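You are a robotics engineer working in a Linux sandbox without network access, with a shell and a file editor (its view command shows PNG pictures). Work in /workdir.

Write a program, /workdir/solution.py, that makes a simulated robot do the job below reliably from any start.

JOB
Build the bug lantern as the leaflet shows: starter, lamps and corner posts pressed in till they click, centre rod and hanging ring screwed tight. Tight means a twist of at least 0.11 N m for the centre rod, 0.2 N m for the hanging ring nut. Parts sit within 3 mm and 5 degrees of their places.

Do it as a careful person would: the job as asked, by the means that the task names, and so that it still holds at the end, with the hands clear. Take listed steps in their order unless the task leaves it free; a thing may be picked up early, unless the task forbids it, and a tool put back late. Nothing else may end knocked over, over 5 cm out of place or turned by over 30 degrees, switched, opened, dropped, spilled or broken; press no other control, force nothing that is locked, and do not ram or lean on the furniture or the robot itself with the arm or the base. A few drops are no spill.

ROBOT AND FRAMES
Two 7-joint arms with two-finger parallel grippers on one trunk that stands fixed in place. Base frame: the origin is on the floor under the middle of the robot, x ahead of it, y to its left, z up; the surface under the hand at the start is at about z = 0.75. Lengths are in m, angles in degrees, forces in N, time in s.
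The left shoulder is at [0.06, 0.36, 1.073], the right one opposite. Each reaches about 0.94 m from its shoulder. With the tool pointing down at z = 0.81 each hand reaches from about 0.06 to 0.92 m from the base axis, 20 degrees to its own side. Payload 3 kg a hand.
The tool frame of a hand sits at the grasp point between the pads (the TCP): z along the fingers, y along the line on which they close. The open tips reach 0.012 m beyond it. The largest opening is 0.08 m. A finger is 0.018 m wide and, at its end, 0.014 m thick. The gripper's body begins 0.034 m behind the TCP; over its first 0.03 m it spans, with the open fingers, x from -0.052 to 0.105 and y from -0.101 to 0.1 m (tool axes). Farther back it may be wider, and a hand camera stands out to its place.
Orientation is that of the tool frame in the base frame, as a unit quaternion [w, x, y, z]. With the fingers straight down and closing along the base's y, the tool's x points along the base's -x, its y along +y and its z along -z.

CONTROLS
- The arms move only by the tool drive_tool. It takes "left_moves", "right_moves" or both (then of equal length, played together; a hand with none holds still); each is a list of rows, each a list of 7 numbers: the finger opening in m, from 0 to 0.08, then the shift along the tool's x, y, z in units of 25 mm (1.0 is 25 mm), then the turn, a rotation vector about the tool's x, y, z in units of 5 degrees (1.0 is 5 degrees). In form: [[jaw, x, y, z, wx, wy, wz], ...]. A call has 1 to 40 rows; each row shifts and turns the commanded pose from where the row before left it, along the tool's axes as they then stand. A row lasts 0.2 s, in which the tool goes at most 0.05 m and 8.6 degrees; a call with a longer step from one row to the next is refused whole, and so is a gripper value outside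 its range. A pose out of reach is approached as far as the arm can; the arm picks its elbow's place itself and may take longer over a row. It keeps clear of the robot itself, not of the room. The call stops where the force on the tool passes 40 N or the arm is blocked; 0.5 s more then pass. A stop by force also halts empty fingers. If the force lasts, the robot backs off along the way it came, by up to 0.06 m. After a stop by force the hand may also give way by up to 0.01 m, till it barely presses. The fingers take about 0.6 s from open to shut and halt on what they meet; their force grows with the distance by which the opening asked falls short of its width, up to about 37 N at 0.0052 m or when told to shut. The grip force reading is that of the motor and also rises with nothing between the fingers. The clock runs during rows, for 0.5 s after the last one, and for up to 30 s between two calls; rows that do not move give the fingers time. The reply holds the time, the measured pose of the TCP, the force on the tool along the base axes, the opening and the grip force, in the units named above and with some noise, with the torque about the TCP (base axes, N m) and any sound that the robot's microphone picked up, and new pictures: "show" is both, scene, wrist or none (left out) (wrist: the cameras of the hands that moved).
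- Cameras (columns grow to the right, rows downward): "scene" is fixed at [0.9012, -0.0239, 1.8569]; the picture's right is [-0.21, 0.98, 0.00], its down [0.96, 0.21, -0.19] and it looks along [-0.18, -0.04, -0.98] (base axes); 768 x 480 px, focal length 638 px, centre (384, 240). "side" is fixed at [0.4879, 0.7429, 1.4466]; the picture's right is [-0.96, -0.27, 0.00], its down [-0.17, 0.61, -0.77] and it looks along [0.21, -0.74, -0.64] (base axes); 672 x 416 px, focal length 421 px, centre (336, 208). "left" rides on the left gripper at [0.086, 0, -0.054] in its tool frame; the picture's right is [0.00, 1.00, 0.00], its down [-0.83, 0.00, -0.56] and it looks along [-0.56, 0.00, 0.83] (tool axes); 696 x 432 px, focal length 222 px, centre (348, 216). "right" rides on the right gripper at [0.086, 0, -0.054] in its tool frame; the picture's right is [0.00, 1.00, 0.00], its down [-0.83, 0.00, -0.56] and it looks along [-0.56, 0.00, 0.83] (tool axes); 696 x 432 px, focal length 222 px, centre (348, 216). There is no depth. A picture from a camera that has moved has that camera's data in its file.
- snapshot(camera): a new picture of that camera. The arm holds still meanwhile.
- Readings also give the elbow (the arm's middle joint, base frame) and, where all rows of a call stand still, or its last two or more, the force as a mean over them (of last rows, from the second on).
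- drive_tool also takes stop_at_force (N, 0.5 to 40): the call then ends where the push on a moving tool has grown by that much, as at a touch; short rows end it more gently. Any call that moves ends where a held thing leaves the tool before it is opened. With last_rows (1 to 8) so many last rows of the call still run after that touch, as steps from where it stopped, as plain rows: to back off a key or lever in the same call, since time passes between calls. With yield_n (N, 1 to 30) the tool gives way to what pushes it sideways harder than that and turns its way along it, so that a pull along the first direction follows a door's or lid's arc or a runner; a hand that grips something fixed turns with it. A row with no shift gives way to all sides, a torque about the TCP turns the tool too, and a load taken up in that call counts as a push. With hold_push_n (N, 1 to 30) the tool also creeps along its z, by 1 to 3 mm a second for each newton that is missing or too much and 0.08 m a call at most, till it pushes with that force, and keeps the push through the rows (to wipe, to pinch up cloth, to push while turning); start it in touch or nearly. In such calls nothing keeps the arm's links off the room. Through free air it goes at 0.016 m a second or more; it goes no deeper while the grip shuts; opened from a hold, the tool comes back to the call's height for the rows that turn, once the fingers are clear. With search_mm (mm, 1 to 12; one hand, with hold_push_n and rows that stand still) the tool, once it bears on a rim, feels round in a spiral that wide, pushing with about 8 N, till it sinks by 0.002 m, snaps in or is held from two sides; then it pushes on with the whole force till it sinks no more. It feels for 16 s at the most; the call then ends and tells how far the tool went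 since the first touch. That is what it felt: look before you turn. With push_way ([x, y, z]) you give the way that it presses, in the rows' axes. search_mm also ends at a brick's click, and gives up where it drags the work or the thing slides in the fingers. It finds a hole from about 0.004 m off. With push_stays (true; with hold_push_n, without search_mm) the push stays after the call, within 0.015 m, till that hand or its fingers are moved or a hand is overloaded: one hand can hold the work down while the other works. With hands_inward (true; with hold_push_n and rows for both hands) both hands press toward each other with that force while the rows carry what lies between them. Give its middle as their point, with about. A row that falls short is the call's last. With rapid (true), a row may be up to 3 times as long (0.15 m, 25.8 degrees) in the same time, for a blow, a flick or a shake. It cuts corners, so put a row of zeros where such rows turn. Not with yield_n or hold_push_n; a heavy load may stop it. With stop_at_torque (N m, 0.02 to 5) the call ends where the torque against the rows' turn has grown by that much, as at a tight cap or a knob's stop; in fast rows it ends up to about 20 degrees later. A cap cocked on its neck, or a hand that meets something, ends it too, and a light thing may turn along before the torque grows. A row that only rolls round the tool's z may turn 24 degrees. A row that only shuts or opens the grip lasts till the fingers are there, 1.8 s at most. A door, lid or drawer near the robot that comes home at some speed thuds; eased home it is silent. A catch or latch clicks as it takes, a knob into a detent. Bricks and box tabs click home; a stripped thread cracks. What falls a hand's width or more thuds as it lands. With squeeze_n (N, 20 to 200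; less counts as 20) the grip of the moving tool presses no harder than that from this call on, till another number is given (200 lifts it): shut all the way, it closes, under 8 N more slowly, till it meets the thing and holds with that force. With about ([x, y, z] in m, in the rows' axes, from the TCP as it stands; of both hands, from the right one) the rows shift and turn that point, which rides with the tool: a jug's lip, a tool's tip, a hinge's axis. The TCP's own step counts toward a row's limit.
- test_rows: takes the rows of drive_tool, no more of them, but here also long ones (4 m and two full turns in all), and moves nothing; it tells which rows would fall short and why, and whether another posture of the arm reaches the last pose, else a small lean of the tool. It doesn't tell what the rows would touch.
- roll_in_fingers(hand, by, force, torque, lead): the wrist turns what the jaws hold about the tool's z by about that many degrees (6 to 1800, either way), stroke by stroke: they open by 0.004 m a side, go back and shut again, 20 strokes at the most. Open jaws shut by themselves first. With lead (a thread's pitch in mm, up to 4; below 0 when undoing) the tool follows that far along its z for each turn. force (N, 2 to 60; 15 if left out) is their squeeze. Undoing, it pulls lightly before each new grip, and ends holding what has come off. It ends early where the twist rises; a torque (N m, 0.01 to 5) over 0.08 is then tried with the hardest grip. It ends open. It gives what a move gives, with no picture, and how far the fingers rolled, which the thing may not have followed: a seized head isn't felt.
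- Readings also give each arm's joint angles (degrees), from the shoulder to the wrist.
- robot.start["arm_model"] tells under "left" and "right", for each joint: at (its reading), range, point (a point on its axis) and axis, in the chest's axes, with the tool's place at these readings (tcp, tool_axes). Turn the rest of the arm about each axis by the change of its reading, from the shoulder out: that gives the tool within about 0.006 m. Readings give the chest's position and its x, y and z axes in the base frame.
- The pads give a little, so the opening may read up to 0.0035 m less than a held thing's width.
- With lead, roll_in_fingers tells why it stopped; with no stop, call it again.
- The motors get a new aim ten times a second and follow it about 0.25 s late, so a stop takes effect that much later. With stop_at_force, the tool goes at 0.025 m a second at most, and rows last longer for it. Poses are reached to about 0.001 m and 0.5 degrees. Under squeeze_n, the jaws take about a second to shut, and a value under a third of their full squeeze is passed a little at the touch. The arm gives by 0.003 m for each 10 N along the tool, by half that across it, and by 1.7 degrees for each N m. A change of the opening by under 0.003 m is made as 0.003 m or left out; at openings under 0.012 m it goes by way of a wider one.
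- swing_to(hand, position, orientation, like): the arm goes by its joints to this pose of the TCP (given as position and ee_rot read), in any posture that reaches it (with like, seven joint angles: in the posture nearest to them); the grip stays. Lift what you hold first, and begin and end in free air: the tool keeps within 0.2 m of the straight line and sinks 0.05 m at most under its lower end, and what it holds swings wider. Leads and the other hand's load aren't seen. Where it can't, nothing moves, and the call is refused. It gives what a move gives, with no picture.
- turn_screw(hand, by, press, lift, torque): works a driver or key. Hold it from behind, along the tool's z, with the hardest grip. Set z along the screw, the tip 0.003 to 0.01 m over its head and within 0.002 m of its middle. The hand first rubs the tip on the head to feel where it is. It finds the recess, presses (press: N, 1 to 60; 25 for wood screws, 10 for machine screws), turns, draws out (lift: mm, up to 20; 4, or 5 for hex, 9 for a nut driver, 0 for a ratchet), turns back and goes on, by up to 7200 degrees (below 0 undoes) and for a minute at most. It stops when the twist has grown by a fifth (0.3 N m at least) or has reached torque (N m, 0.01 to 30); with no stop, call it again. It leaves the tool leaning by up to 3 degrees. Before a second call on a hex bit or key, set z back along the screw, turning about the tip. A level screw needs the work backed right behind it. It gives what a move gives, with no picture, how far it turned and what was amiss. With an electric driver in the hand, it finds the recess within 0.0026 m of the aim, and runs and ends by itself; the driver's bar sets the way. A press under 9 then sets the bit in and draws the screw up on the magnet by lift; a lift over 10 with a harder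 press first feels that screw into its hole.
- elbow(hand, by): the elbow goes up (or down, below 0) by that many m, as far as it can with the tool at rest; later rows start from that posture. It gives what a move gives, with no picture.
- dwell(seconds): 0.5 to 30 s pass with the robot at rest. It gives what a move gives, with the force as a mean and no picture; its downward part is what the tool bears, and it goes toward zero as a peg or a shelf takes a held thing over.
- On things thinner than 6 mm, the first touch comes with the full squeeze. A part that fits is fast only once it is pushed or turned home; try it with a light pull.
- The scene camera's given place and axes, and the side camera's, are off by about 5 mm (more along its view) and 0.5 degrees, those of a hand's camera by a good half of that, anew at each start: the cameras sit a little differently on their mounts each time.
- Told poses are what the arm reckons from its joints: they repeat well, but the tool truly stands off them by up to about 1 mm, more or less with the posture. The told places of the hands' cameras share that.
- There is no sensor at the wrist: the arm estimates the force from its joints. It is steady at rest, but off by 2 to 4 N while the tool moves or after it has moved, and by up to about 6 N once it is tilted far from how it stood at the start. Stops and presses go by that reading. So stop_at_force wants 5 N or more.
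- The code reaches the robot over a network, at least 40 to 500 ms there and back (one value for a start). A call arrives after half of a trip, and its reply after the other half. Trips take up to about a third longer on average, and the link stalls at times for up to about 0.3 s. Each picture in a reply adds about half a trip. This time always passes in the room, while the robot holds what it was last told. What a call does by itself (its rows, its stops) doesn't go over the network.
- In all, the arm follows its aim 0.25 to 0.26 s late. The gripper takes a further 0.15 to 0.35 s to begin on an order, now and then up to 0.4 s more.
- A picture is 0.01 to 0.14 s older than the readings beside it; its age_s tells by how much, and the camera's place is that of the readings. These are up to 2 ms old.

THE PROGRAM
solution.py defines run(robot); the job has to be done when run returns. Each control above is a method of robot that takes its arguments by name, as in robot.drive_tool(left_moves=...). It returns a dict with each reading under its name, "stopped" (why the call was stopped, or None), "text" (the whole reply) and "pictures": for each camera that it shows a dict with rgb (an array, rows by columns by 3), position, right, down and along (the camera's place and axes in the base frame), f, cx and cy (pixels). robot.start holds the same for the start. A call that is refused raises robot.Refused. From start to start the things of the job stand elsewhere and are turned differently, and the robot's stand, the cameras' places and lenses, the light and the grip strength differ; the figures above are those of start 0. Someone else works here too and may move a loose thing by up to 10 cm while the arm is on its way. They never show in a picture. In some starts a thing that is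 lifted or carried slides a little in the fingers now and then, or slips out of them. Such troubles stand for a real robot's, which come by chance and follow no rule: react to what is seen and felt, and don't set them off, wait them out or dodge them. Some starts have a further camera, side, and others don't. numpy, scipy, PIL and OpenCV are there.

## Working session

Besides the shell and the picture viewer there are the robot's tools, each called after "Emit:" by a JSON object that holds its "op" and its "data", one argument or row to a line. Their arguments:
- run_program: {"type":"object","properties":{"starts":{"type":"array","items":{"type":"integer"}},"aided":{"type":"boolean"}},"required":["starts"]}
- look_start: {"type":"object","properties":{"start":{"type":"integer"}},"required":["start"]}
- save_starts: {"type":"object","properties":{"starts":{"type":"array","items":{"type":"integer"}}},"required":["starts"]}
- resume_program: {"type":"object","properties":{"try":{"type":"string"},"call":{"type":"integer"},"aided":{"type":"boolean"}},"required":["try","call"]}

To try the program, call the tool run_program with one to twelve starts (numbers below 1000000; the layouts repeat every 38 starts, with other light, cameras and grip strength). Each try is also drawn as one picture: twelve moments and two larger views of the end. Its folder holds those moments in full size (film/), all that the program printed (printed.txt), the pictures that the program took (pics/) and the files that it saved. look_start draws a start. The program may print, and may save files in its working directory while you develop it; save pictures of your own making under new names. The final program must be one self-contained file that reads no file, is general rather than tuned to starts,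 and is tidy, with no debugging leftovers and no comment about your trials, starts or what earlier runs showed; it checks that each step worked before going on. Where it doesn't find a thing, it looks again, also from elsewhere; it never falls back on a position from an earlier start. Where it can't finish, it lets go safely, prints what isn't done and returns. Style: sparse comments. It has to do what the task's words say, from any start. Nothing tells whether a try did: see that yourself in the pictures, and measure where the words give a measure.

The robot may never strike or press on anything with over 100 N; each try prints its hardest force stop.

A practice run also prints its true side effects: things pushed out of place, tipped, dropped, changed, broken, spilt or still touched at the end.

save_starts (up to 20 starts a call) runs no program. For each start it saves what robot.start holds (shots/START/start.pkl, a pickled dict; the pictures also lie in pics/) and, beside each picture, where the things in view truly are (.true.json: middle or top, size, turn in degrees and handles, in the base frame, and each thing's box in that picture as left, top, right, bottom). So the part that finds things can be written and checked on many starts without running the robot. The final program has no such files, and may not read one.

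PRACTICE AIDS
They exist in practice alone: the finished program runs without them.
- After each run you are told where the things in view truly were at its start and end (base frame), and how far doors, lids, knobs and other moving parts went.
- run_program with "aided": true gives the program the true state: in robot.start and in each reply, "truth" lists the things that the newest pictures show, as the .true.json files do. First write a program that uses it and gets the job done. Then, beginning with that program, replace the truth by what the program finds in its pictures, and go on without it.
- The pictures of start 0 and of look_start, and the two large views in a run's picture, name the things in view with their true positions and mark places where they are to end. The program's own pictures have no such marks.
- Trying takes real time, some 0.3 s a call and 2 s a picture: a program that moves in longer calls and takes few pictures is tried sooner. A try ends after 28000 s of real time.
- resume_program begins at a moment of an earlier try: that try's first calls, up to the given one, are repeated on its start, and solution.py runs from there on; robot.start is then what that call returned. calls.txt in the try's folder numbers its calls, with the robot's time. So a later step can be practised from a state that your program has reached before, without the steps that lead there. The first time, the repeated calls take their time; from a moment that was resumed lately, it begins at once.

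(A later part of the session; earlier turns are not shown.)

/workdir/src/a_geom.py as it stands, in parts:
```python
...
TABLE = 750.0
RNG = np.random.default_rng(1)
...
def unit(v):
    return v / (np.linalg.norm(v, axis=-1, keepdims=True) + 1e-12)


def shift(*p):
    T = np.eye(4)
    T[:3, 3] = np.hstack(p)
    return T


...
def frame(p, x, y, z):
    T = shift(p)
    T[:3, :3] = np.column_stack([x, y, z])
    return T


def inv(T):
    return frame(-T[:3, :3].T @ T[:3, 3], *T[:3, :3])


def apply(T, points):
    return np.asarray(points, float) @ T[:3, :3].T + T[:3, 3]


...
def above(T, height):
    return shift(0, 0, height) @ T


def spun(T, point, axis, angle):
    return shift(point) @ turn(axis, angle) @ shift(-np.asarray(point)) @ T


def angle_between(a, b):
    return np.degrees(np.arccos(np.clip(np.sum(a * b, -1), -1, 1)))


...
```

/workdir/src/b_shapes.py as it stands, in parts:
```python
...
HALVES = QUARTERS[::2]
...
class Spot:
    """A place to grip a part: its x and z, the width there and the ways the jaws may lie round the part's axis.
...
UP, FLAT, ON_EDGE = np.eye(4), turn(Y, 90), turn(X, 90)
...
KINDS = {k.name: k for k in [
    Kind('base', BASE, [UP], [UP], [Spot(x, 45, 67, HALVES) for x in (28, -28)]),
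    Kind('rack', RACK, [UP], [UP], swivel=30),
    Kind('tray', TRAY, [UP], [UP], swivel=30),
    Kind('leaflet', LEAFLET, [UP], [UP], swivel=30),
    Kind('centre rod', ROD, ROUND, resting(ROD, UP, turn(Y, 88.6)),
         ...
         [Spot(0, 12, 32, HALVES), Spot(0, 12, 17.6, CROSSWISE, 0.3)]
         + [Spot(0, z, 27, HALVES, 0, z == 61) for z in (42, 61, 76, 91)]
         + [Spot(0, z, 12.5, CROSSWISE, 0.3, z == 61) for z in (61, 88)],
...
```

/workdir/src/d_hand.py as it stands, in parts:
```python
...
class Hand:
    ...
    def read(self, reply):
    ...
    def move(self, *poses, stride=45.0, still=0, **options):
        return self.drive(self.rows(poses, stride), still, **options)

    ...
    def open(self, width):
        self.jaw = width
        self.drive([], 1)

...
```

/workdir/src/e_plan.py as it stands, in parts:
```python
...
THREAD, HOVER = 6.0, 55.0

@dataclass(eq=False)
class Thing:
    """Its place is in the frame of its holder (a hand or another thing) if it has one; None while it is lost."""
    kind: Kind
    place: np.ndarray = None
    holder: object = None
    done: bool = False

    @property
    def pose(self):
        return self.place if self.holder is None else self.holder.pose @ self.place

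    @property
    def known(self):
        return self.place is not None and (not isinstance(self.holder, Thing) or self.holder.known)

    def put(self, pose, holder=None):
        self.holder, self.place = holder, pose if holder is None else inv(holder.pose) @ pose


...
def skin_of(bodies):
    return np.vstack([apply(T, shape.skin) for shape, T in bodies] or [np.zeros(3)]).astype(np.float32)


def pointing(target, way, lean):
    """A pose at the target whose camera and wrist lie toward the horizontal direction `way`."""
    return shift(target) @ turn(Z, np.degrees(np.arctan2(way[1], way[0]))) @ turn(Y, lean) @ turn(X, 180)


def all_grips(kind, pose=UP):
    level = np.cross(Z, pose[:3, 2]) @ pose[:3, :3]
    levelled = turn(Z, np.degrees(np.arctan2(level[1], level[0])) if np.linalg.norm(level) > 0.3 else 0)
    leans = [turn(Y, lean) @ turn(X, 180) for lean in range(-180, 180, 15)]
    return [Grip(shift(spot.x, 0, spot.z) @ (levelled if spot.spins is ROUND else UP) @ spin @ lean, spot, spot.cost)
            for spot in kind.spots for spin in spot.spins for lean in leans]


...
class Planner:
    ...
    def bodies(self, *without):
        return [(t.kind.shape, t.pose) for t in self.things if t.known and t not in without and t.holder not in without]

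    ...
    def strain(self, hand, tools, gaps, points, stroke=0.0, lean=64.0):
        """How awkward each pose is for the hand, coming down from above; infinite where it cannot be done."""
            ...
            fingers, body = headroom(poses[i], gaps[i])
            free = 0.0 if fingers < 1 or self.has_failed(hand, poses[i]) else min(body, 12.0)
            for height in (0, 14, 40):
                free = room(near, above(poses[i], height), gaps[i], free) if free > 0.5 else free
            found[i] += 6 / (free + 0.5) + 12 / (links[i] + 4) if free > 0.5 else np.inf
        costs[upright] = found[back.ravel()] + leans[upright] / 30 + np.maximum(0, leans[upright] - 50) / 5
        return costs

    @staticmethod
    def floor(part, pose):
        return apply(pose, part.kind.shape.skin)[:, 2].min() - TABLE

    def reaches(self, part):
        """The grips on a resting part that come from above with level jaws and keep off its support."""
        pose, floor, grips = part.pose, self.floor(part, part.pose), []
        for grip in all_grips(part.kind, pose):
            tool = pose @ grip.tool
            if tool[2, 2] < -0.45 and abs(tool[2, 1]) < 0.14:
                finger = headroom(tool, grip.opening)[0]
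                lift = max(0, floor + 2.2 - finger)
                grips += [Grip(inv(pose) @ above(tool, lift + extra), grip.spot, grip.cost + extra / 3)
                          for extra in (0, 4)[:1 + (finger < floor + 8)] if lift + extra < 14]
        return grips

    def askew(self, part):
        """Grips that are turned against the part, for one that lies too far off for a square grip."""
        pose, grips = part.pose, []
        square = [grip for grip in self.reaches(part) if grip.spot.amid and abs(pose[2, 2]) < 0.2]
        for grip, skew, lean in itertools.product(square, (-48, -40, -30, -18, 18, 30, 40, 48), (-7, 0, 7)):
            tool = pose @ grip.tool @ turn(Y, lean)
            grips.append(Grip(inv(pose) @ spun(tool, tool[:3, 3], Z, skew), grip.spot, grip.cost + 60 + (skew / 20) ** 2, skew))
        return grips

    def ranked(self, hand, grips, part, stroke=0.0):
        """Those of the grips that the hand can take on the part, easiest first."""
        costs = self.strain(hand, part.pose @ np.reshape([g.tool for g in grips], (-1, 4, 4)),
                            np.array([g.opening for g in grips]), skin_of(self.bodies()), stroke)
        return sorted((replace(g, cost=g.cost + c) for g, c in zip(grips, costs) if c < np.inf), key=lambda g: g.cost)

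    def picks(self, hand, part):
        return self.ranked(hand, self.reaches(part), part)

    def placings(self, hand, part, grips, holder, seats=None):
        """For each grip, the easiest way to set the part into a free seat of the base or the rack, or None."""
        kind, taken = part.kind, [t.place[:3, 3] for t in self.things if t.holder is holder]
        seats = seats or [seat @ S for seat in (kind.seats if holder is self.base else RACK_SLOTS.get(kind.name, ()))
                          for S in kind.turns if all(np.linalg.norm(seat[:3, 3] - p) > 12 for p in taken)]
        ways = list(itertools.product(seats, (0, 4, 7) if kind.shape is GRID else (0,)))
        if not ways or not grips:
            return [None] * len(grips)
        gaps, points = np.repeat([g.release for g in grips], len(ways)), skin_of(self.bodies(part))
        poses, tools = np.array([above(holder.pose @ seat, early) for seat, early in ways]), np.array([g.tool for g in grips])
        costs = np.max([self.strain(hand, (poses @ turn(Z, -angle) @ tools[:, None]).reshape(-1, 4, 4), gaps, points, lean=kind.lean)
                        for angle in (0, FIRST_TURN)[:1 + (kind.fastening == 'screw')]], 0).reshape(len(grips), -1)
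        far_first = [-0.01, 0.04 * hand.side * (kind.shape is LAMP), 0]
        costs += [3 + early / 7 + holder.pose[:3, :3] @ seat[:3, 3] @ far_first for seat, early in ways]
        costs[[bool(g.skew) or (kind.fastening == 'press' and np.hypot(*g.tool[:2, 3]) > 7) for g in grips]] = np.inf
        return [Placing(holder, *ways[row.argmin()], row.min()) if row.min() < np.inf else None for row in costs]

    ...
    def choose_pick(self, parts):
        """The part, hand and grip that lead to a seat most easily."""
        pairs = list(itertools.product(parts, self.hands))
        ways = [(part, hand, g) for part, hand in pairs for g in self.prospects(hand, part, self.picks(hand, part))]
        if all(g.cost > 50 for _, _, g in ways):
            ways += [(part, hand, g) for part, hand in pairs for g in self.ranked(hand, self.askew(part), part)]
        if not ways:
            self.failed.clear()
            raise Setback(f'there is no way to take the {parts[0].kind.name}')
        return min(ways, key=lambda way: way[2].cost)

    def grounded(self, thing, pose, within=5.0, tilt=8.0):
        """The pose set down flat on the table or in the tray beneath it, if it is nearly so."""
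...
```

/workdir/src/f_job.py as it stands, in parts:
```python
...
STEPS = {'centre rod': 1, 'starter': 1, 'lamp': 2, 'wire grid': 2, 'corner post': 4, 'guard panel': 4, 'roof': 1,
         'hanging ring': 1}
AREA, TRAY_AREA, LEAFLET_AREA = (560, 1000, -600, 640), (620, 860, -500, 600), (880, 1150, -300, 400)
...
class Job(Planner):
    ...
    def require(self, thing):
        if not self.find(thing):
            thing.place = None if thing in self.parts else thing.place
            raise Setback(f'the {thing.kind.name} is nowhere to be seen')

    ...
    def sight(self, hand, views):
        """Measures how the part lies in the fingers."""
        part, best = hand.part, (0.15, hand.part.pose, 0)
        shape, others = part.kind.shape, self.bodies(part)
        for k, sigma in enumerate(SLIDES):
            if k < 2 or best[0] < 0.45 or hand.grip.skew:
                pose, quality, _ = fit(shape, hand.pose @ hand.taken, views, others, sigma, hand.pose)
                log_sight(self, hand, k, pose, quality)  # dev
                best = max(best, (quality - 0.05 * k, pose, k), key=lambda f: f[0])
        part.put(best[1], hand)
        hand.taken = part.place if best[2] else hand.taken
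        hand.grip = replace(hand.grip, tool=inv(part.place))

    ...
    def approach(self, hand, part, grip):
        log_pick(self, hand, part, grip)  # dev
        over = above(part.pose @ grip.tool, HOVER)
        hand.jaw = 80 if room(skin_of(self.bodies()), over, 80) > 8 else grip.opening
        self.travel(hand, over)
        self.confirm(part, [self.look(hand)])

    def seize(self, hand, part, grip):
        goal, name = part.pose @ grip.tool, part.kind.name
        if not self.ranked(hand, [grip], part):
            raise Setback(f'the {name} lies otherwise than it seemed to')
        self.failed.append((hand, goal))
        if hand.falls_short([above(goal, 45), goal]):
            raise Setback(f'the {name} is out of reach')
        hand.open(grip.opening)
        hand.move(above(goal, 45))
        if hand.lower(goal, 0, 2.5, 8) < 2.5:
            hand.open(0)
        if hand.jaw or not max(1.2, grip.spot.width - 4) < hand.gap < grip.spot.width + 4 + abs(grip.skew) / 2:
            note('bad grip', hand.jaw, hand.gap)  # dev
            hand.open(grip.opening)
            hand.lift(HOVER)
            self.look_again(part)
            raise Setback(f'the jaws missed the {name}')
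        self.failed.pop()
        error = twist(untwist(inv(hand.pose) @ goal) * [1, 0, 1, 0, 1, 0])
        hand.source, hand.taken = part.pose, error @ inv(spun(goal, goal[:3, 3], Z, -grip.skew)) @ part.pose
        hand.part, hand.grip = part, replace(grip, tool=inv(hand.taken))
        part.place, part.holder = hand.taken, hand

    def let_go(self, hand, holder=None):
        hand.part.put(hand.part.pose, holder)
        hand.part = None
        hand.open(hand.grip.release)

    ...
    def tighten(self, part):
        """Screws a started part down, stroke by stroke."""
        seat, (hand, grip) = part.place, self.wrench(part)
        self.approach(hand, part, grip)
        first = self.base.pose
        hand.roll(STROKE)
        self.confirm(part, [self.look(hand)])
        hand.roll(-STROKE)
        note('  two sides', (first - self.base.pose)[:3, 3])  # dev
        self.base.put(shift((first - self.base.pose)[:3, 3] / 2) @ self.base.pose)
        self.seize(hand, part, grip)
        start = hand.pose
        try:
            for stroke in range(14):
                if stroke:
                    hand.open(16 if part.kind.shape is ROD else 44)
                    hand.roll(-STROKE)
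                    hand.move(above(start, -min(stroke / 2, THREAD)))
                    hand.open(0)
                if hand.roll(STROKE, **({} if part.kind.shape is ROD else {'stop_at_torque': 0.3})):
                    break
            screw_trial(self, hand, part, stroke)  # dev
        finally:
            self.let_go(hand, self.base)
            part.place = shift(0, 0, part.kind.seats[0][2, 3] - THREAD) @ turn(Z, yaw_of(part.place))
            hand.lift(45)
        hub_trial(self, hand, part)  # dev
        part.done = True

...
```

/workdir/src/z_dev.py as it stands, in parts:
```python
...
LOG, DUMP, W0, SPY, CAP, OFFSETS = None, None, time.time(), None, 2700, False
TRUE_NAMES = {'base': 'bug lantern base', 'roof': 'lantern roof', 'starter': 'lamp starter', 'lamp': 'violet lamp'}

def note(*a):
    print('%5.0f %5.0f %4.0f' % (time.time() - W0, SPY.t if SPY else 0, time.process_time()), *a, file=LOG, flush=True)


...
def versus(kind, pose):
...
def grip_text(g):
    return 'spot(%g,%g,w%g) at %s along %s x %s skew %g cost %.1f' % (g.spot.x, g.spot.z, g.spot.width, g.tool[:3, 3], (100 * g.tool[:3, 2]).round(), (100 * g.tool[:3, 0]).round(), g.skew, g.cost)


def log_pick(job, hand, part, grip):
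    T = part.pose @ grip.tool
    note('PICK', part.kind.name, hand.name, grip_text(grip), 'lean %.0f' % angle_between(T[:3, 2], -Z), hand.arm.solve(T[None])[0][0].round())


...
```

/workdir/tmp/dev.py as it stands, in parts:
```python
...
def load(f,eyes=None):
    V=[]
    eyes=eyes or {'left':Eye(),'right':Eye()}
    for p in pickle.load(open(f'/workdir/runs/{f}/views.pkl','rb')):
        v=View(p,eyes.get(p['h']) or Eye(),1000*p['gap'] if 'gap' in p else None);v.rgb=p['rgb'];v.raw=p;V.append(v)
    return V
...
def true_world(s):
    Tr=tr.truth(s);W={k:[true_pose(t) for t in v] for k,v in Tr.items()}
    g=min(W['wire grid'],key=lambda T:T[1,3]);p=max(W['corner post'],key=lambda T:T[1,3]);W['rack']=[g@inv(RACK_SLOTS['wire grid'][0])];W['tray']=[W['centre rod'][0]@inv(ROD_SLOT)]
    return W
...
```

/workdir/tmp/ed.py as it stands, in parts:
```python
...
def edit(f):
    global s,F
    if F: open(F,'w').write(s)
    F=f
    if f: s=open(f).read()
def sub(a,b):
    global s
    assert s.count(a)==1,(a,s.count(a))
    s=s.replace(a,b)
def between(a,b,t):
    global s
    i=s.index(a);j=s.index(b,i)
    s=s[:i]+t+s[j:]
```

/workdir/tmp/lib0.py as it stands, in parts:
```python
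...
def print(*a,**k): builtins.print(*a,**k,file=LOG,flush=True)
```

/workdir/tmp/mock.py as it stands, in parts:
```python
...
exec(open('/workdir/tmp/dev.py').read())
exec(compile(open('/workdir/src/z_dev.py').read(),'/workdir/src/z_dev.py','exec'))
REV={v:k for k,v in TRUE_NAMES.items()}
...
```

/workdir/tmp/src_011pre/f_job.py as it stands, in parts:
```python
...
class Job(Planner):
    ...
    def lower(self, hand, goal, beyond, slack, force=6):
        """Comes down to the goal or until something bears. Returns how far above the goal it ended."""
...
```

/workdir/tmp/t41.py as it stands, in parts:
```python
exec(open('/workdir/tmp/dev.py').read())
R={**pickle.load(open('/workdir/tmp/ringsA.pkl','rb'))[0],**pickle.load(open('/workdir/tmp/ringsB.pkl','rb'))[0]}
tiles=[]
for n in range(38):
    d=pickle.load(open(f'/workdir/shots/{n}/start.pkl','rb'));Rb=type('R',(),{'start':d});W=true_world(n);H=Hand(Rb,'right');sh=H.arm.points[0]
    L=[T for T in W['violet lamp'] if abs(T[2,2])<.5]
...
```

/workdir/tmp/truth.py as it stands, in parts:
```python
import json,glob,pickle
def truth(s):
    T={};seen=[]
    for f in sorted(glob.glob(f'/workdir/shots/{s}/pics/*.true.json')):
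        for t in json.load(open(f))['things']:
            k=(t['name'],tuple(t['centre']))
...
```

View /workdir/tmp/a.png

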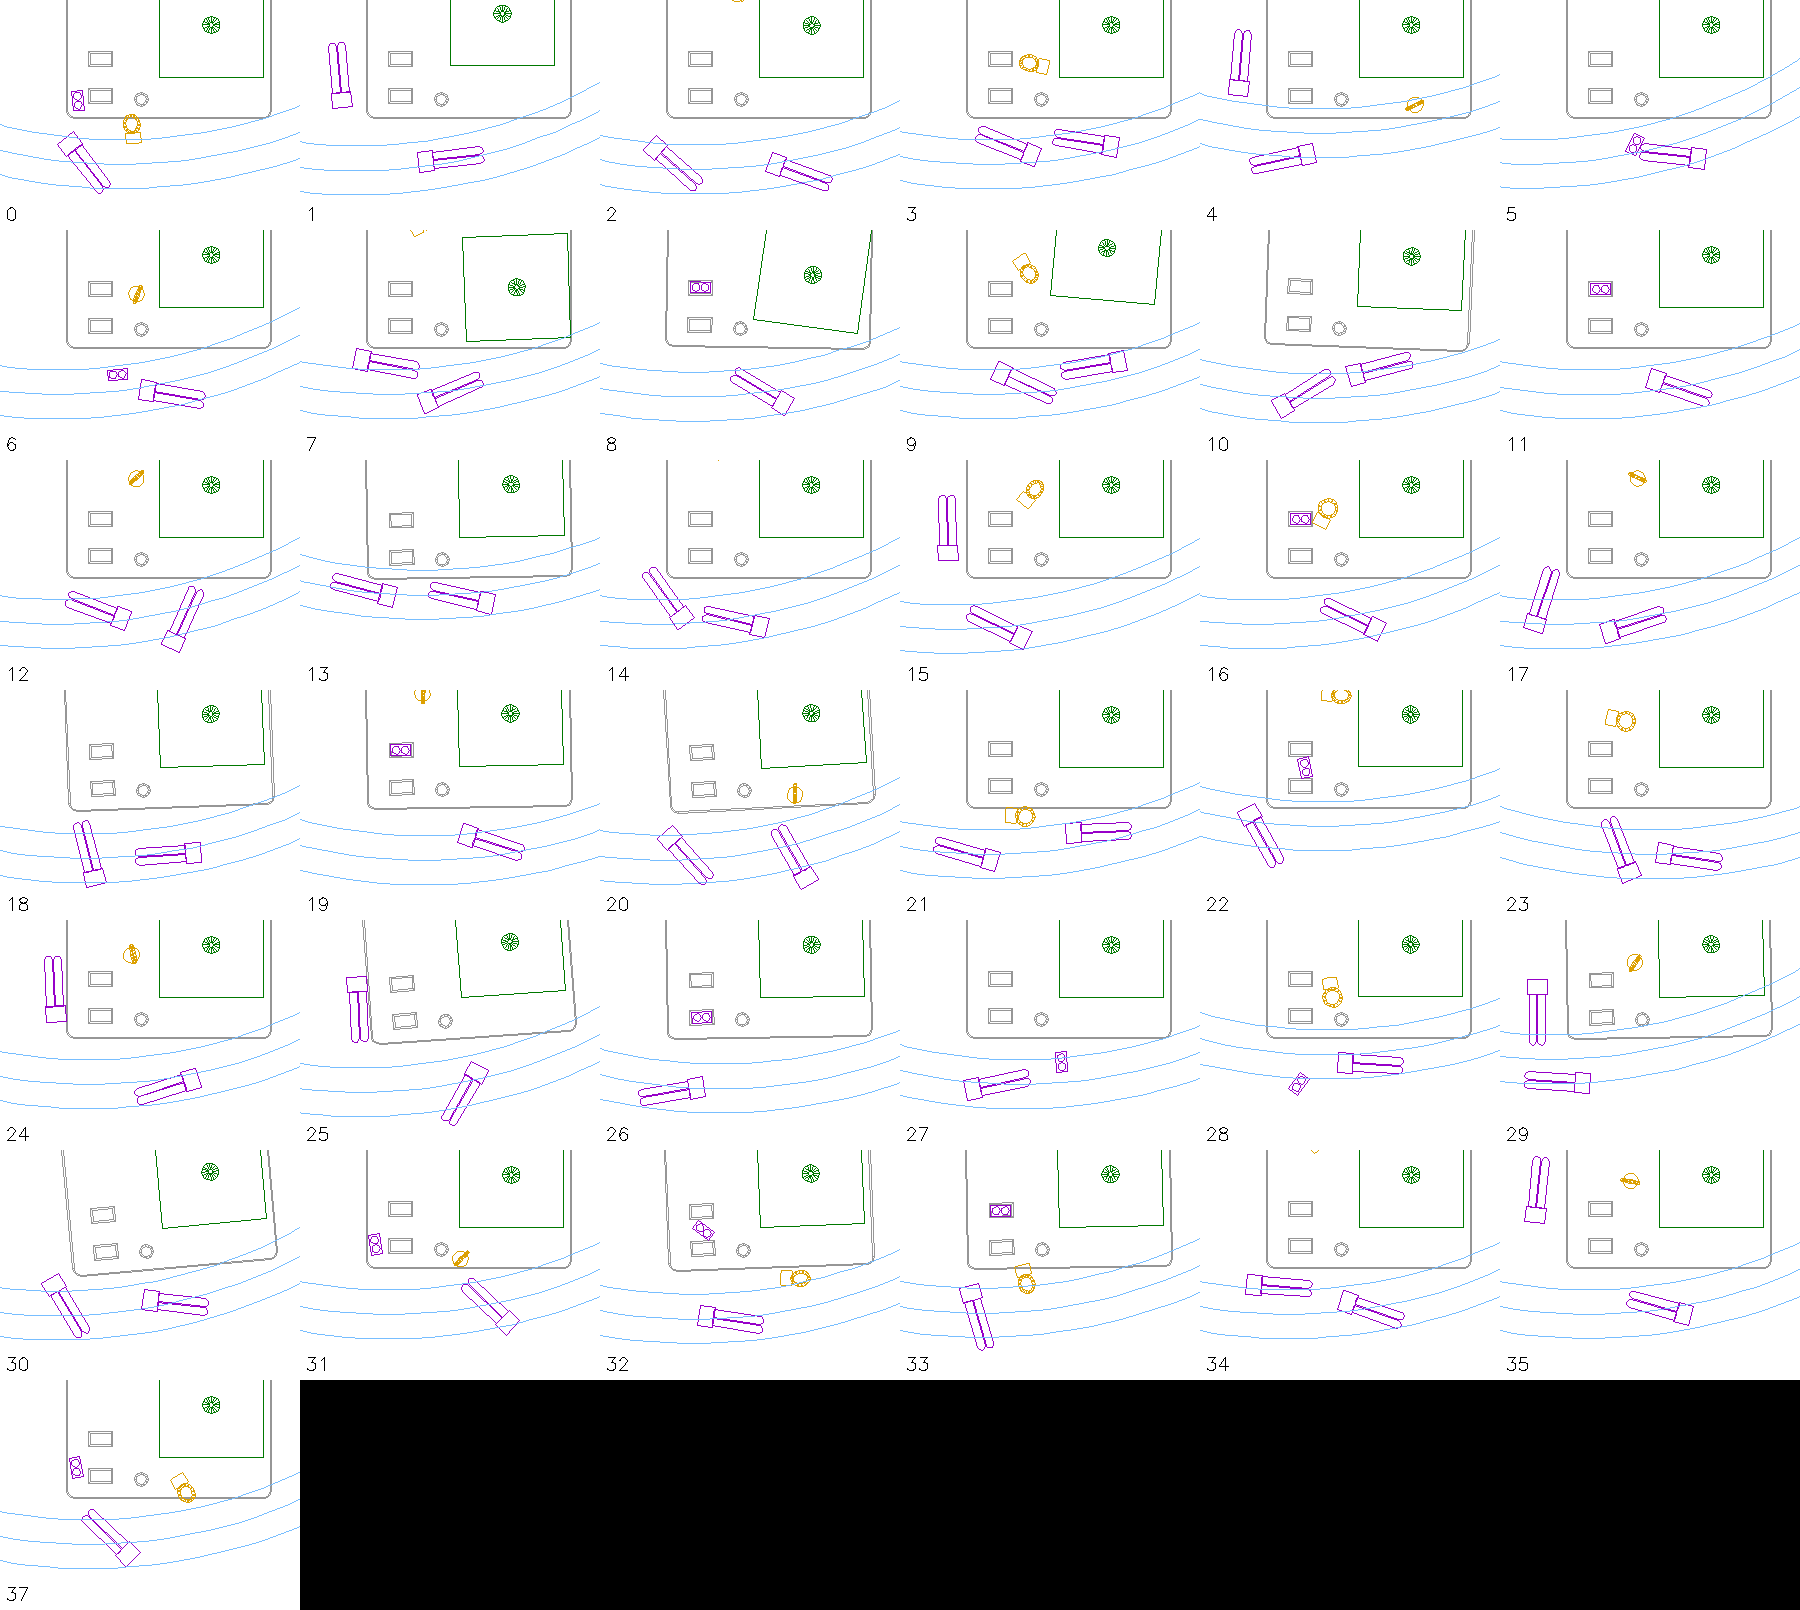

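```bash
cd /workdir; cat tmp/ed.py; rm -rf tmp/src_skew; cp -r src tmp/src_skew; cat > /tmp/e.py <<'E'
exec(open('/workdir/tmp/ed.py').read())
edit('e_plan.py')
between('@dataclass(eq=False)\nclass Grip:','    @property\n    def release','''@dataclass(eq=False)
class Grip:
    """tool is the tool's pose in the part's frame. With a drag (x, y, angle) the fingertips only press on the part."""
    tool: np.ndarray
    spot: Spot
    cost: float
    drag: tuple = None

    @property
    def opening(self):
        return min(80.0, self.spot.width + 12)

''')
between('    def askew(self, part):','    def ranked(','''    @staticmethod
    def touches(part):
        """Ways to set the fingertips on the back of a lying part."""
        pose, grips = part.pose, []
        skin, spots = apply(pose, part.kind.shape.skin), [spot for spot in part.kind.spots if spot.amid and abs(pose[2, 2]) < 0.2]
        for spot, side, lean, short in itertools.product(spots[:1], (1, -1), (30, 45, 52), (0, 4, 8)):
            point, way = apply(pose, [spot.x, 0, spot.z]), side * unit(np.cross(pose[:3, 2], Z))
            top = skin[np.linalg.norm((skin - point)[:, :2], axis=1) < 28, 2].max()
            tool = pointing([*(point - short * way)[:2], top + 3], way, -lean) @ shift(8.75, 0, -10)
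            grips.append(Grip(inv(pose) @ tool, replace(spot, width=8), 55 + 2 * short + abs(lean - 45) / 5))
        return grips

    def drags(self, hand, part):
        """Ways to drag a part that lies beyond any grip to where it can be gripped."""
        start, points, grips, ways = part.pose, skin_of(self.bodies(part)), self.reaches(part), []
        tree, skin = cKDTree(points[points[:, 2] > TABLE + self.floor(part, start) + 2, :2]), apply(start, part.kind.shape.skin[::3])
        least = min(8, tree.query(skin[:, :2])[0].min() - 1)
        for touch in self.ranked(hand, self.touches(part), part)[:1]:
            tool = start @ touch.tool
            moves = [move for move in itertools.product(range(-60, 61, 15), range(-90, 91, 30), range(-70, 71, 14))
                     if tree.query(np.vstack([apply(T, skin) for T in dragged(tool, move)])[:, :2])[0].min() > least]
            ends = np.reshape([dragged(tool, move)[-1] for move in moves], (-1, 4, 4))
            costs = self.strain(hand, ends @ tool, np.full(len(moves), touch.opening), points)
            outward = abs((ends @ start)[:, :3, 2] @ unit(tool[:3, 3] - hand.arm.points[0]))
            for i in [i for i in np.argsort(costs / 30 - outward)[:30] if costs[i] < np.inf]:
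                part.put(ends[i] @ start)
                ways += [replace(touch, cost=touch.cost + costs[i] / 2 + g.cost + np.linalg.norm(moves[i]) / 40, drag=moves[i])
                         for g in self.ranked(hand, grips, part)[:1]]
            part.put(start)
        return ways

''')
sub("[bool(g.skew) or (kind.fastening == 'press' and np.hypot(*g.tool[:2, 3]) > 7) for g in grips]","[kind.fastening == 'press' and np.hypot(*g.tool[:2, 3]) > 7 for g in grips]")
sub("for part, hand in pairs for g in self.ranked(hand, self.askew(part), part)]","for part, hand in pairs if part.holder is None for g in self.drags(hand, part)]")
sub('''def all_grips(''','''def dragged(tool, move):
    """The stages of a shift along x and y with a turn about the tool, as transforms in the base frame."""
    return [shift(s * move[0], s * move[1], 0) @ spun(UP, tool[:3, 3], Z, s * move[2]) for s in np.arange(1, 9) / 8]


def all_grips(''')
edit('f_job.py')
sub(" or hand.grip.skew:",":")
sub(" + 4 + abs(grip.skew) / 2:"," + 4:")
sub("error @ inv(spun(goal, goal[:3, 3], Z, -grip.skew)) @ part.pose","error @ inv(grip.tool)")
sub('''    def let_go(self''','''    def drag(self, hand, part, grip):
        goal = part.pose @ grip.tool
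        hand.open(grip.opening)
        hand.move(above(goal, 20))
        hand.lower(goal, 12, 0)
        stages, start = dragged(goal, grip.drag), hand.pose
        hand.move(*[T @ start for T in stages], stride=5, hold_push_n=8, push_way=(-start[2, :3]).tolist())
        part.put(stages[-1] @ part.pose)
        hand.move(shift(-30 * unit(hand.pose[:2, 2]), 70) @ hand.pose)
        note('DRAGGED', grip.drag, versus(part.kind, part.pose))  # dev
        self.require(part)

    def let_go(self''')
sub('''        self.approach(hand, part, grip)
        self.seize(hand, part, grip)

    def take_stock''','''        self.approach(hand, part, grip)
        (self.drag if grip.drag else self.seize)(hand, part, grip)

    def take_stock''')
edit('z_dev.py')
sub("skew %g cost","drag %s cost");sub("g.skew,","g.drag,")
edit(None)
E
python3 /tmp/e.py; grep -n skew src/*; cat > tmp/t42.py <<'E'
exec(open('/workdir/tmp/dev.py').read())
np.set_printoptions(precision=0)
R={**pickle.load(open('/workdir/tmp/ringsA.pkl','rb'))[0],**pickle.load(open('/workdir/tmp/ringsB.pkl','rb'))[0]}
for n in map(int,sys.argv[1:]):
    d=pickle.load(open(f'/workdir/shots/{n}/start.pkl','rb'));Rb=type('R',(),{'start':d});W=true_world(n)
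    H=[Hand(Rb,'left'),Hand(Rb,'right')]
    th=[Thing(KINDS['base'],W['bug lantern base'][0]),Thing(KINDS['rack'],W['rack'][0]),Thing(KINDS['tray'],W['tray'][0]),Thing(KINDS['leaflet']),Thing(KINDS['roof'],W['lantern roof'][0]),Thing(KINDS['hanging ring'],R[n])]
    P=Planner(H,th);L=[Thing(KINDS['lamp']) for _ in range(2)]
    for part,T in zip(L,W['violet lamp']): part.put(P.grounded(part,T,100))
    for part in L:
        P.things=th+L;T=part.pose
        if abs(T[2,2])>.5 or P.picks(H[1],part): continue
        m=apply(part.pose,[0,0,61])-H[1].arm.points[0]
        for tag in('both','alone'):
            t=time.time();w=P.drags(H[1],part);g=min(w,key=lambda g:g.cost,default=None);tt=P.ranked(H[1],P.touches(part),part)
            print(n,tag,'r %.0f'%np.linalg.norm(m[:2]),'off %.0f'%angle_between(unit(m[:2]),T[:2,2]),'touch',len(tt),tt and (round(tt[0].cost),tt[0].tool[:3,3]),len(w),g and (g.drag,round(g.cost)),'%.1fs'%(time.time()-t),flush=True)
            if w: break
            P.things=th+[part]
E
cd tmp; OMP_NUM_THREADS=1 python3 t42.py $(seq 0 18) > o1.txt 2>&1 & OMP_NUM_THREADS=1 python3 t42.py $(seq 19 37) > o2.txt 2>&1; wait; cat o1.txt o2.txt
```

```text
s=F=None
def edit(f):
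    global s,F
    if F: open(F,'w').write(s)
    F=f
    if f: s=open(f).read()
def sub(a,b):
    global s
    assert s.count(a)==1,(a,s.count(a))
    s=s.replace(a,b)
def between(a,b,t):
    global s
    i=s.index(a);j=s.index(b,i)
    s=s[:i]+t+s[j:]
src/e_plan.py:31:    """tool is the tool's pose in the part's frame; skew is how far the closing jaws will turn the part."""
src/e_plan.py:35:    skew: float = 0.0
src/e_plan.py:39:        skew = np.radians(abs(self.skew))
src/e_plan.py:40:        return min(80.0, self.spot.width / np.cos(skew) + 18 * np.tan(skew) + 12)
src/e_plan.py:165:    def askew(self, part):
src/e_plan.py:169:        for grip, skew, lean in itertools.product(square, (-48, -40, -30, -18, 18, 30, 40, 48), (-7, 0, 7)):
src/e_plan.py:171:            grips.append(Grip(inv(pose) @ spun(tool, tool[:3, 3], Z, skew), grip.spot, grip.cost + 60 + (skew / 20) ** 2, skew))
src/e_plan.py:197:        costs[[bool(g.skew) or (kind.fastening == 'press' and np.hypot(*g.tool[:2, 3]) > 7) for g in grips]] = np.inf
src/e_plan.py:211:            ways += [(part, hand, g) for part, hand in pairs for g in self.ranked(hand, self.askew(part), part)]
src/f_job.py:167:            if k < 2 or best[0] < 0.45 or hand.grip.skew:
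src/f_job.py:259:        if hand.jaw or not max(1.2, grip.spot.width - 4) < hand.gap < grip.spot.width + 4 + abs(grip.skew) / 2:
src/f_job.py:267:        hand.source, hand.taken = part.pose, error @ inv(spun(goal, goal[:3, 3], Z, -grip.skew)) @ part.pose
src/z_dev.py:55:    return 'spot(%g,%g,w%g) at %s along %s x %s skew %g cost %.1f' % (g.spot.x, g.spot.z, g.spot.width, g.tool[:3, 3], (100 * g.tool[:3, 2]).round(), (100 * g.tool[:3, 0]).round(), g.skew, g.cost)
Traceback (most recent call last):
  File "/workdir/tmp/t42.py", line 15, in <module>
    t=time.time();w=P.drags(H[1],part);g=min(w,key=lambda g:g.cost,default=None);tt=P.ranked(H[1],P.touches(part),part)
                    ^^^^^^^
AttributeError: 'Planner' object has no attribute 'drags'
Traceback (most recent call last):
  File "/workdir/tmp/t42.py", line 15, in <module>
    t=time.time();w=P.drags(H[1],part);g=min(w,key=lambda g:g.cost,default=None);tt=P.ranked(H[1],P.touches(part),part)
                    ^^^^^^^
AttributeError: 'Planner' object has no attribute 'drags'Traceback (most recent call last):
  File "/tmp/e.py", line 2, in <module>
    edit('e_plan.py')
    ~~~~^^^^^^^^^^^^^
  File "<string>", line 6, in edit
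FileNotFoundError: [Errno 2] No such file or directory: 'e_plan.py'
```

```bash
cd /workdir/src; python3 /tmp/e.py; grep -n skew *; cd ../tmp; OMP_NUM_THREADS=1 python3 t42.py $(seq 0 18) > o1.txt 2>&1 & OMP_NUM_THREADS=1 python3 t42.py $(seq 19 37) > o2.txt 2>&1; wait; cat o1.txt o2.txt
```

```text
0 both r 857 off 41 touch 0 [] 0 None 0.2s
0 alone r 857 off 41 touch 3 (60, array([-23.,   1.,  60.])) 29 ((-15, -30, 0), 65) 7.3s
1 both r 845 off 86 touch 7 (58, array([-23.,   1.,  60.])) 30 ((-15, 0, 56), 63) 7.8s
2 both r 877 off 58 touch 6 (61, array([-23.,   1.,  60.])) 30 ((-30, -30, 70), 66) 9.0s
3 both r 826 off 109 touch 9 (58, array([-23.,  -1.,  60.])) 25 ((15, 0, -28), 64) 7.4s
4 both r 896 off 74 touch 1 (82, array([-23.,  -9.,  60.])) 15 ((-45, -60, -70), 90) 5.7s
5 both r 865 off 112 touch 1 (79, array([-23., -10.,  60.])) 0 None 5.2s
5 alone r 865 off 112 touch 9 (58, array([-23.,  -1.,  60.])) 23 ((0, -90, -42), 65) 6.6s
6 both r 874 off 67 touch 0 [] 0 None 0.2s
6 alone r 874 off 67 touch 8 (59, array([-23.,   1.,  60.])) 29 ((-30, -60, 70), 65) 6.5s
7 both r 804 off 79 touch 6 (59, array([-23.,   1.,  60.])) 30 ((0, -60, -42), 63) 6.8s
7 both r 849 off 106 touch 7 (60, array([-23.,   1.,  60.])) 27 ((0, 0, 28), 65) 7.8s
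9 both r 821 off 91 touch 7 (59, array([-23.,  -1.,  60.])) 27 ((15, 0, -56), 64) 8.8s
10 both r 806 off 97 touch 9 (61, array([-23.,   1.,  60.])) 30 ((30, 0, 42), 65) 9.4s
11 both r 858 off 61 touch 9 (58, array([-23.,   1.,  60.])) 26 ((0, -60, -28), 65) 7.8s
13 both r 844 off 98 touch 9 (58, array([-23.,  -1.,  60.])) 29 ((-15, -30, -42), 63) 8.3s
13 both r 853 off 107 touch 9 (58, array([-23.,  -1.,  60.])) 0 None 7.3s
13 alone r 853 off 107 touch 9 (58, array([-23.,  -1.,  60.])) 0 None 5.4s
14 both r 850 off 111 touch 7 (58, array([-23.,  -1.,  60.])) 25 ((-15, 0, -28), 63) 7.1s
15 both r 678 off 178 touch 18 (58, array([-23.,   1.,  60.])) 23 ((0, -30, 0), 61) 6.8s
17 both r 856 off 99 touch 6 (61, array([-23.,   1.,  60.])) 29 ((-15, -30, 42), 65) 8.7s
18 both r 854 off 94 touch 9 (58, array([-23.,  -1.,  60.])) 30 ((-30, 0, -42), 63) 10.5s
21 both r 847 off 103 touch 9 (58, array([-23.,  -1.,  60.])) 30 ((-45, -30, -42), 62) 9.1s
21 both r 835 off 79 touch 6 (59, array([-23.,   1.,  60.])) 24 ((15, -30, 56), 64) 7.5s
22 both r 879 off 35 touch 0 [] 0 None 0.1s
22 alone r 879 off 35 touch 0 [] 0 None 0.2s
23 both r 859 off 76 touch 6 (59, array([-23.,   1.,  60.])) 30 ((-30, 0, 70), 64) 7.1s
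24 both r 866 off 80 touch 6 (61, array([-23.,  -1.,  60.])) 30 ((-30, -30, -70), 67) 6.0s
26 both r 862 off 74 touch 0 [] 0 None 0.2s
26 alone r 862 off 74 touch 9 (61, array([-23.,  -1.,  60.])) 30 ((-30, 0, -70), 66) 6.0s
27 both r 848 off 104 touch 0 [] 0 None 0.2s
27 alone r 848 off 104 touch 9 (61, array([-23.,   1.,  60.])) 30 ((-15, 0, 42), 65) 6.8s
28 both r 869 off 82 touch 6 (59, array([-23.,   1.,  60.])) 0 None 6.3s
28 alone r 869 off 82 touch 6 (59, array([-23.,   1.,  60.])) 0 None 6.0s
29 both r 886 off 93 touch 7 (60, array([-23.,  -1.,  60.])) 21 ((-60, -90, -56), 66) 7.5s
30 both r 855 off 69 touch 9 (58, array([-23.,   1.,  60.])) 29 ((0, -60, 70), 64) 7.6s
32 both r 856 off 76 touch 3 (62, array([-23.,  -3.,  60.])) 22 ((-15, 0, -28), 67) 8.0s
34 both r 806 off 86 touch 6 (59, array([-23.,   1.,  60.])) 30 ((0, -60, -56), 63) 6.6s
35 both r 843 off 113 touch 9 (58, array([-23.,  -1.,  60.])) 30 ((0, 0, -28), 63) 6.2s
```

```bash
cd /workdir/tmp; cat > t43.py <<'E'
exec(open('/workdir/tmp/dev.py').read())
np.set_printoptions(precision=0)
R={**pickle.load(open('/workdir/tmp/ringsA.pkl','rb'))[0],**pickle.load(open('/workdir/tmp/ringsB.pkl','rb'))[0]}
for n,k in ((13,1),(13,0),(28,0),(28,1),(22,0),(22,1)):
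    d=pickle.load(open(f'/workdir/shots/{n}/start.pkl','rb'));Rb=type('R',(),{'start':d});W=true_world(n)
    H=[Hand(Rb,'left'),Hand(Rb,'right')];hand=H[1]
    th=[Thing(KINDS['base'],W['bug lantern base'][0]),Thing(KINDS['rack'],W['rack'][0]),Thing(KINDS['tray'],W['tray'][0]),Thing(KINDS['leaflet']),Thing(KINDS['roof'],W['lantern roof'][0]),Thing(KINDS['hanging ring'],R[n])]
    self=P=Planner(H,th);part=Thing(KINDS['lamp']);part.put(P.grounded(part,W['violet lamp'][k],100));P.things=th+[part]
    print(n,k,part.pose[:3,2:].T,len(P.picks(hand,part)))
    start, points, grips, ways = part.pose, skin_of(self.bodies(part)), self.reaches(part), []
    tree, skin = cKDTree(points[points[:, 2] > TABLE + self.floor(part, start) + 2, :2]), apply(start, part.kind.shape.skin[::3])
    least = min(8, tree.query(skin[:, :2])[0].min() - 1)
    for touch in self.ranked(hand, self.touches(part), part)[:1]:
            tool = start @ touch.tool
            moves = [move for move in itertools.product(range(-60, 61, 15), range(-90, 91, 30), range(-70, 71, 14))
                     if tree.query(np.vstack([apply(T, skin) for T in dragged(tool, move)])[:, :2])[0].min() > least]
            ends = np.reshape([dragged(tool, move)[-1] for move in moves], (-1, 4, 4))
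            costs = self.strain(hand, ends @ tool, np.full(len(moves), touch.opening), points)
            print(least,len(moves),(costs<np.inf).sum())
            ok=[]
            for i in np.flatnonzero(costs<np.inf):
                part.put(ends[i] @ start)
                if self.ranked(hand, grips, part): ok.append(moves[i])
            print(ok)
E
OMP_NUM_THREADS=1 python3 t43.py
```

```text
13 1 [[  -0.   -1.   -0.]
 [ 925. -246.  760.]] 0
5.610668649707896 264 63
[]
13 0 [[  -0.   -1.   -0.]
 [ 914. -404.  760.]] 0
4.7920112660912215 278 114
[(-60, -90, -70), (-45, -90, -70), (-45, -90, -56), (-45, -60, -70), (-45, -60, -56), (-30, -90, -56), (-30, -90, -42), (-30, -90, -28), (-30, -60, -56), (-30, -60, -42), (-30, -30, -56), (-30, -30, -42), (-15, -90, -56), (-15, -90, -42), (-15, -90, -28), (-15, -60, -56), (-15, -60, -42), (-15, -60, -28), (-15, -30, -56), (-15, -30, -42), (-15, -30, -28), (0, -90, -42), (0, -60, -42), (0, -60, -28), (0, -30, -42), (0, -30, -28), (0, 0, -42), (0, 0, -28), (15, -90, -42), (15, -60, -42), (15, -30, -42), (15, -30, -28), (15, 0, -42), (15, 0, -28)]
28 0 [[   0.    1.   -0.]
 [ 922. -342.  760.]] 0
8 316 60
[]
28 1 [[   0.    0.    1.]
 [ 957. -405.  750.]] 4
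22 0 [[   0.    0.    1.]
 [ 815. -388.  750.]] 38
22 1 [[   1.    0.   -0.]
 [ 880. -483.  760.]] 0
```

```bash
cd /workdir/src; cat > /tmp/e.py <<'E'
exec(open('/workdir/tmp/ed.py').read())
edit('e_plan.py')
between('''            moves = [move for move''','''            part.put(start)''','''            moves = [move for move in itertools.product(range(-60, 31, 15), range(-180, 181, 30), range(-70, 71, 14))
                     if tree.query(np.vstack([apply(T, skin) for T in dragged(tool, move)])[:, :2])[0].min() > least]
            ends = np.reshape([dragged(tool, move)[-1] for move in moves], (-1, 4, 4))
            costs = self.strain(hand, ends @ tool, np.full(len(moves), touch.opening), points)
            out = ((ends @ tool)[:, :3, 3] - hand.arm.points[0]) * [1, 1, 0]
            remote = np.linalg.norm(out, axis=1) - 60 * abs(((ends @ start)[:, :3, 2] * unit(out)).sum(1))
            remote -= [min(40, tree.query(apply(T, skin)[:, :2])[0].min()) for T in ends]
            for i in [i for i in np.argsort(costs + remote + np.linalg.norm(moves, axis=-1) / 4)[:25] if costs[i] < np.inf]:
                part.put(ends[i] @ start)
                after = min([g.cost for g in self.ranked(hand, grips, part)], default=remote[i] / 5)
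                ways.append(replace(touch, cost=touch.cost + costs[i] / 2 + after + np.linalg.norm(moves[i]) / 40, drag=moves[i]))
''')
sub("part.kind.shape.skin[::3])\n        least","part.kind.shape.skin[::5])\n        least")
edit(None)
E
python3 /tmp/e.py; cd ../tmp; OMP_NUM_THREADS=1 python3 t42.py 1 2 4 7 9 13 15 > o1.txt 2>&1 & OMP_NUM_THREADS=1 python3 t42.py 24 28 29 34 35 10 > o2.txt 2>&1; wait; cat o1.txt o2.txt
```

```text
1 both r 845 off 86 touch 7 (58, array([-23.,   1.,  60.])) 25 ((0, -30, 56), 63) 6.8s
2 both r 877 off 58 touch 6 (61, array([-23.,   1.,  60.])) 25 ((-30, -30, 70), 66) 9.0s
4 both r 896 off 74 touch 1 (82, array([-23.,  -9.,  60.])) 25 ((-45, -60, -70), 90) 6.8s
7 both r 804 off 79 touch 6 (59, array([-23.,   1.,  60.])) 25 ((0, -60, -42), 63) 7.6s
7 both r 849 off 106 touch 7 (60, array([-23.,   1.,  60.])) 25 ((0, 0, 28), 65) 8.2s
9 both r 821 off 91 touch 7 (59, array([-23.,  -1.,  60.])) 25 ((15, 0, -56), 64) 6.9s
13 both r 844 off 98 touch 9 (58, array([-23.,  -1.,  60.])) 25 ((-15, -30, -42), 63) 6.6s
13 both r 853 off 107 touch 9 (58, array([-23.,  -1.,  60.])) 25 ((15, 0, -14), 224) 6.2s
15 both r 678 off 178 touch 18 (58, array([-23.,   1.,  60.])) 25 ((-30, -30, 0), 61) 8.2s
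24 both r 866 off 80 touch 6 (61, array([-23.,  -1.,  60.])) 25 ((-30, -30, -70), 67) 7.0s
28 both r 869 off 82 touch 6 (59, array([-23.,   1.,  60.])) 25 ((0, 0, 0), 228) 7.4s
29 both r 886 off 93 touch 7 (60, array([-23.,  -1.,  60.])) 25 ((-60, -90, -56), 66) 7.7s
34 both r 806 off 86 touch 6 (59, array([-23.,   1.,  60.])) 25 ((-15, -60, -56), 63) 7.4s
35 both r 843 off 113 touch 9 (58, array([-23.,  -1.,  60.])) 25 ((0, 0, -28), 63) 7.4s
10 both r 806 off 97 touch 9 (61, array([-23.,   1.,  60.])) 25 ((30, 0, 42), 65) 7.4s
```

```bash
cd /workdir/src; cat > /tmp/e.py <<'E'
exec(open('/workdir/tmp/ed.py').read())
edit('b_shapes.py')
sub("[Spot(0, z, 27, HALVES, 0, z == 61) for z in (42, 61, 76, 91)]","[Spot(0, z, 27, HALVES, 0, 50 < z < 80) for z in (42, 61, 76, 91)]")
edit('e_plan.py')
between('@dataclass(eq=False)\nclass Grip:','    @property\n    def release','''@dataclass(eq=False)
class Grip:
    """tool is the tool's pose in the part's frame. The jaws come at it turned by skew, and square it up as they shut.
    With a drag (x, y, angle) the fingertips only press on the part."""
    tool: np.ndarray
    spot: Spot
    cost: float
    skew: float = 0.0
    drag: tuple = None

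    def at(self, pose):
        tool = pose @ self.tool
        return spun(tool, tool[:3, 3], Z, self.skew) if self.skew else tool

    @property
    def opening(self):
        return min(80.0, self.spot.width + 12 + abs(self.skew) / 2.5)

''')
sub('''                grips += [Grip(inv(pose) @ above(tool, lift + extra), grip.spot, grip.cost + extra / 3)
                          for extra in (0, 4)[:1 + (finger < floor + 8)] if lift + extra < 14]''','''                skews = (0, 20, -20) if grip.spot.amid and abs(pose[2, 2]) < 0.2 else (0,)
                grips += [Grip(inv(pose) @ above(tool, lift + extra), grip.spot, grip.cost + extra / 3 + abs(skew) / 4, skew)
                          for extra in (0, 4)[:1 + (finger < floor + 8)] if lift + extra < 14 for skew in skews]''')
sub("part.pose @ np.reshape([g.tool for g in grips], (-1, 4, 4))","np.reshape([g.at(part.pose) for g in grips], (-1, 4, 4))")
sub("range(-180, 181, 30)","range(-90, 91, 30)")
between('''            out = ((ends @ tool)''','''            part.put(start)''','''            lengthwise = abs((ends @ start)[:, :3, 2] @ unit(tool[:3, 3] - hand.arm.points[0]))
            for i in [i for i in np.argsort(costs / 20 - lengthwise + RNG.random(len(moves)) / 2)[:25] if costs[i] < np.inf]:
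                part.put(ends[i] @ start)
                ways += [replace(touch, cost=touch.cost + costs[i] / 2 + g.cost + np.linalg.norm(moves[i]) / 40, drag=moves[i])
                         for g in self.ranked(hand, grips, part)[:1]]
''')
edit('f_job.py')
sub("over = above(part.pose @ grip.tool, HOVER)","over = above(grip.at(part.pose), HOVER)")
sub("goal, name = part.pose @ grip.tool, part.kind.name","goal, name = grip.at(part.pose), part.kind.name")
sub("< grip.spot.width + 4:","< grip.spot.width + 4 + abs(grip.skew) / 3:")
sub("        goal = part.pose @ grip.tool\n        hand.open(grip.opening)","        goal = grip.at(part.pose)\n        hand.open(grip.opening)")
sub("replace(grip, tool=inv(hand.taken))","Grip(inv(hand.taken), grip.spot, 0.0)")
edit('z_dev.py')
sub("drag %s cost","skew %g drag %s cost");sub("g.drag,","g.skew, g.drag,")
sub("    T = part.pose @ grip.tool\n    note('PICK'","    T = grip.at(part.pose)\n    note('PICK'")
edit(None)
E
python3 /tmp/e.py; cd ../tmp; OMP_NUM_THREADS=1 python3 t42.py $(seq 0 18) > o1.txt 2>&1 & OMP_NUM_THREADS=1 python3 t42.py $(seq 19 37) > o2.txt 2>&1; wait; cat o1.txt o2.txt
```

```text
0 both r 857 off 41 touch 0 [] 0 None 0.2s
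0 alone r 857 off 41 touch 3 (60, array([-23.,   1.,  60.])) 25 ((-15, -30, 0), 65) 7.8s
1 both r 845 off 86 touch 7 (58, array([-23.,   1.,  60.])) 25 ((0, -30, 56), 63) 7.9s
2 both r 877 off 58 touch 6 (61, array([-23.,   1.,  60.])) 23 ((-30, -30, 70), 66) 9.3s
4 both r 896 off 74 touch 1 (82, array([-23.,  -9.,  60.])) 15 ((-45, -60, -70), 90) 7.0s
5 both r 865 off 112 touch 1 (79, array([-23., -10.,  60.])) 0 None 8.4s
5 alone r 865 off 112 touch 9 (58, array([-23.,  -1.,  60.])) 23 ((0, -90, -42), 65) 7.9s
6 both r 874 off 67 touch 0 [] 0 None 0.2s
6 alone r 874 off 67 touch 8 (59, array([-23.,   1.,  60.])) 24 ((-15, -30, 70), 65) 10.0s
7 both r 804 off 79 touch 6 (59, array([-23.,   1.,  60.])) 25 ((0, -60, -42), 63) 9.3s
9 both r 821 off 91 touch 7 (59, array([-23.,  -1.,  60.])) 24 ((15, 0, -56), 64) 7.1s
10 both r 806 off 97 touch 9 (61, array([-23.,   1.,  60.])) 24 ((30, 0, 42), 65) 7.2s
11 both r 858 off 61 touch 9 (58, array([-23.,   1.,  60.])) 21 ((0, -60, -28), 65) 8.1s
13 both r 844 off 98 touch 9 (58, array([-23.,  -1.,  60.])) 24 ((-15, -30, -42), 63) 8.0s
13 both r 853 off 107 touch 9 (58, array([-23.,  -1.,  60.])) 4 ((15, 0, -14), 76) 7.8s
15 both r 678 off 178 touch 18 (58, array([-23.,   1.,  60.])) 21 ((15, -30, 0), 61) 12.3s
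17 both r 856 off 99 touch 6 (61, array([-23.,   1.,  60.])) 23 ((-15, -30, 42), 65) 10.3s
18 both r 854 off 94 touch 9 (58, array([-23.,  -1.,  60.])) 25 ((-15, -30, -42), 63) 7.5s
22 both r 879 off 35 touch 0 [] 0 None 0.2s
22 alone r 879 off 35 touch 0 [] 0 None 0.2s
23 both r 859 off 76 touch 6 (59, array([-23.,   1.,  60.])) 25 ((-30, 0, 70), 64) 10.2s
24 both r 866 off 80 touch 6 (61, array([-23.,  -1.,  60.])) 25 ((-30, -30, -70), 67) 8.6s
26 both r 862 off 74 touch 0 [] 0 None 0.2s
26 alone r 862 off 74 touch 9 (61, array([-23.,  -1.,  60.])) 25 ((-30, -60, 28), 65) 7.8s
27 both r 848 off 104 touch 0 [] 0 None 0.2s
27 alone r 848 off 104 touch 9 (61, array([-23.,   1.,  60.])) 25 ((-15, 0, 28), 65) 9.4s
28 both r 869 off 82 touch 6 (59, array([-23.,   1.,  60.])) 0 None 6.8s
28 alone r 869 off 82 touch 6 (59, array([-23.,   1.,  60.])) 1 ((15, -90, 42), 82) 6.3s
29 both r 886 off 93 touch 7 (60, array([-23.,  -1.,  60.])) 21 ((-60, -90, -56), 66) 7.1s
32 both r 856 off 76 touch 3 (62, array([-23.,  -3.,  60.])) 18 ((-15, 0, -28), 67) 8.0s
34 both r 806 off 86 touch 6 (59, array([-23.,   1.,  60.])) 25 ((-15, -60, -28), 63) 8.0s
```

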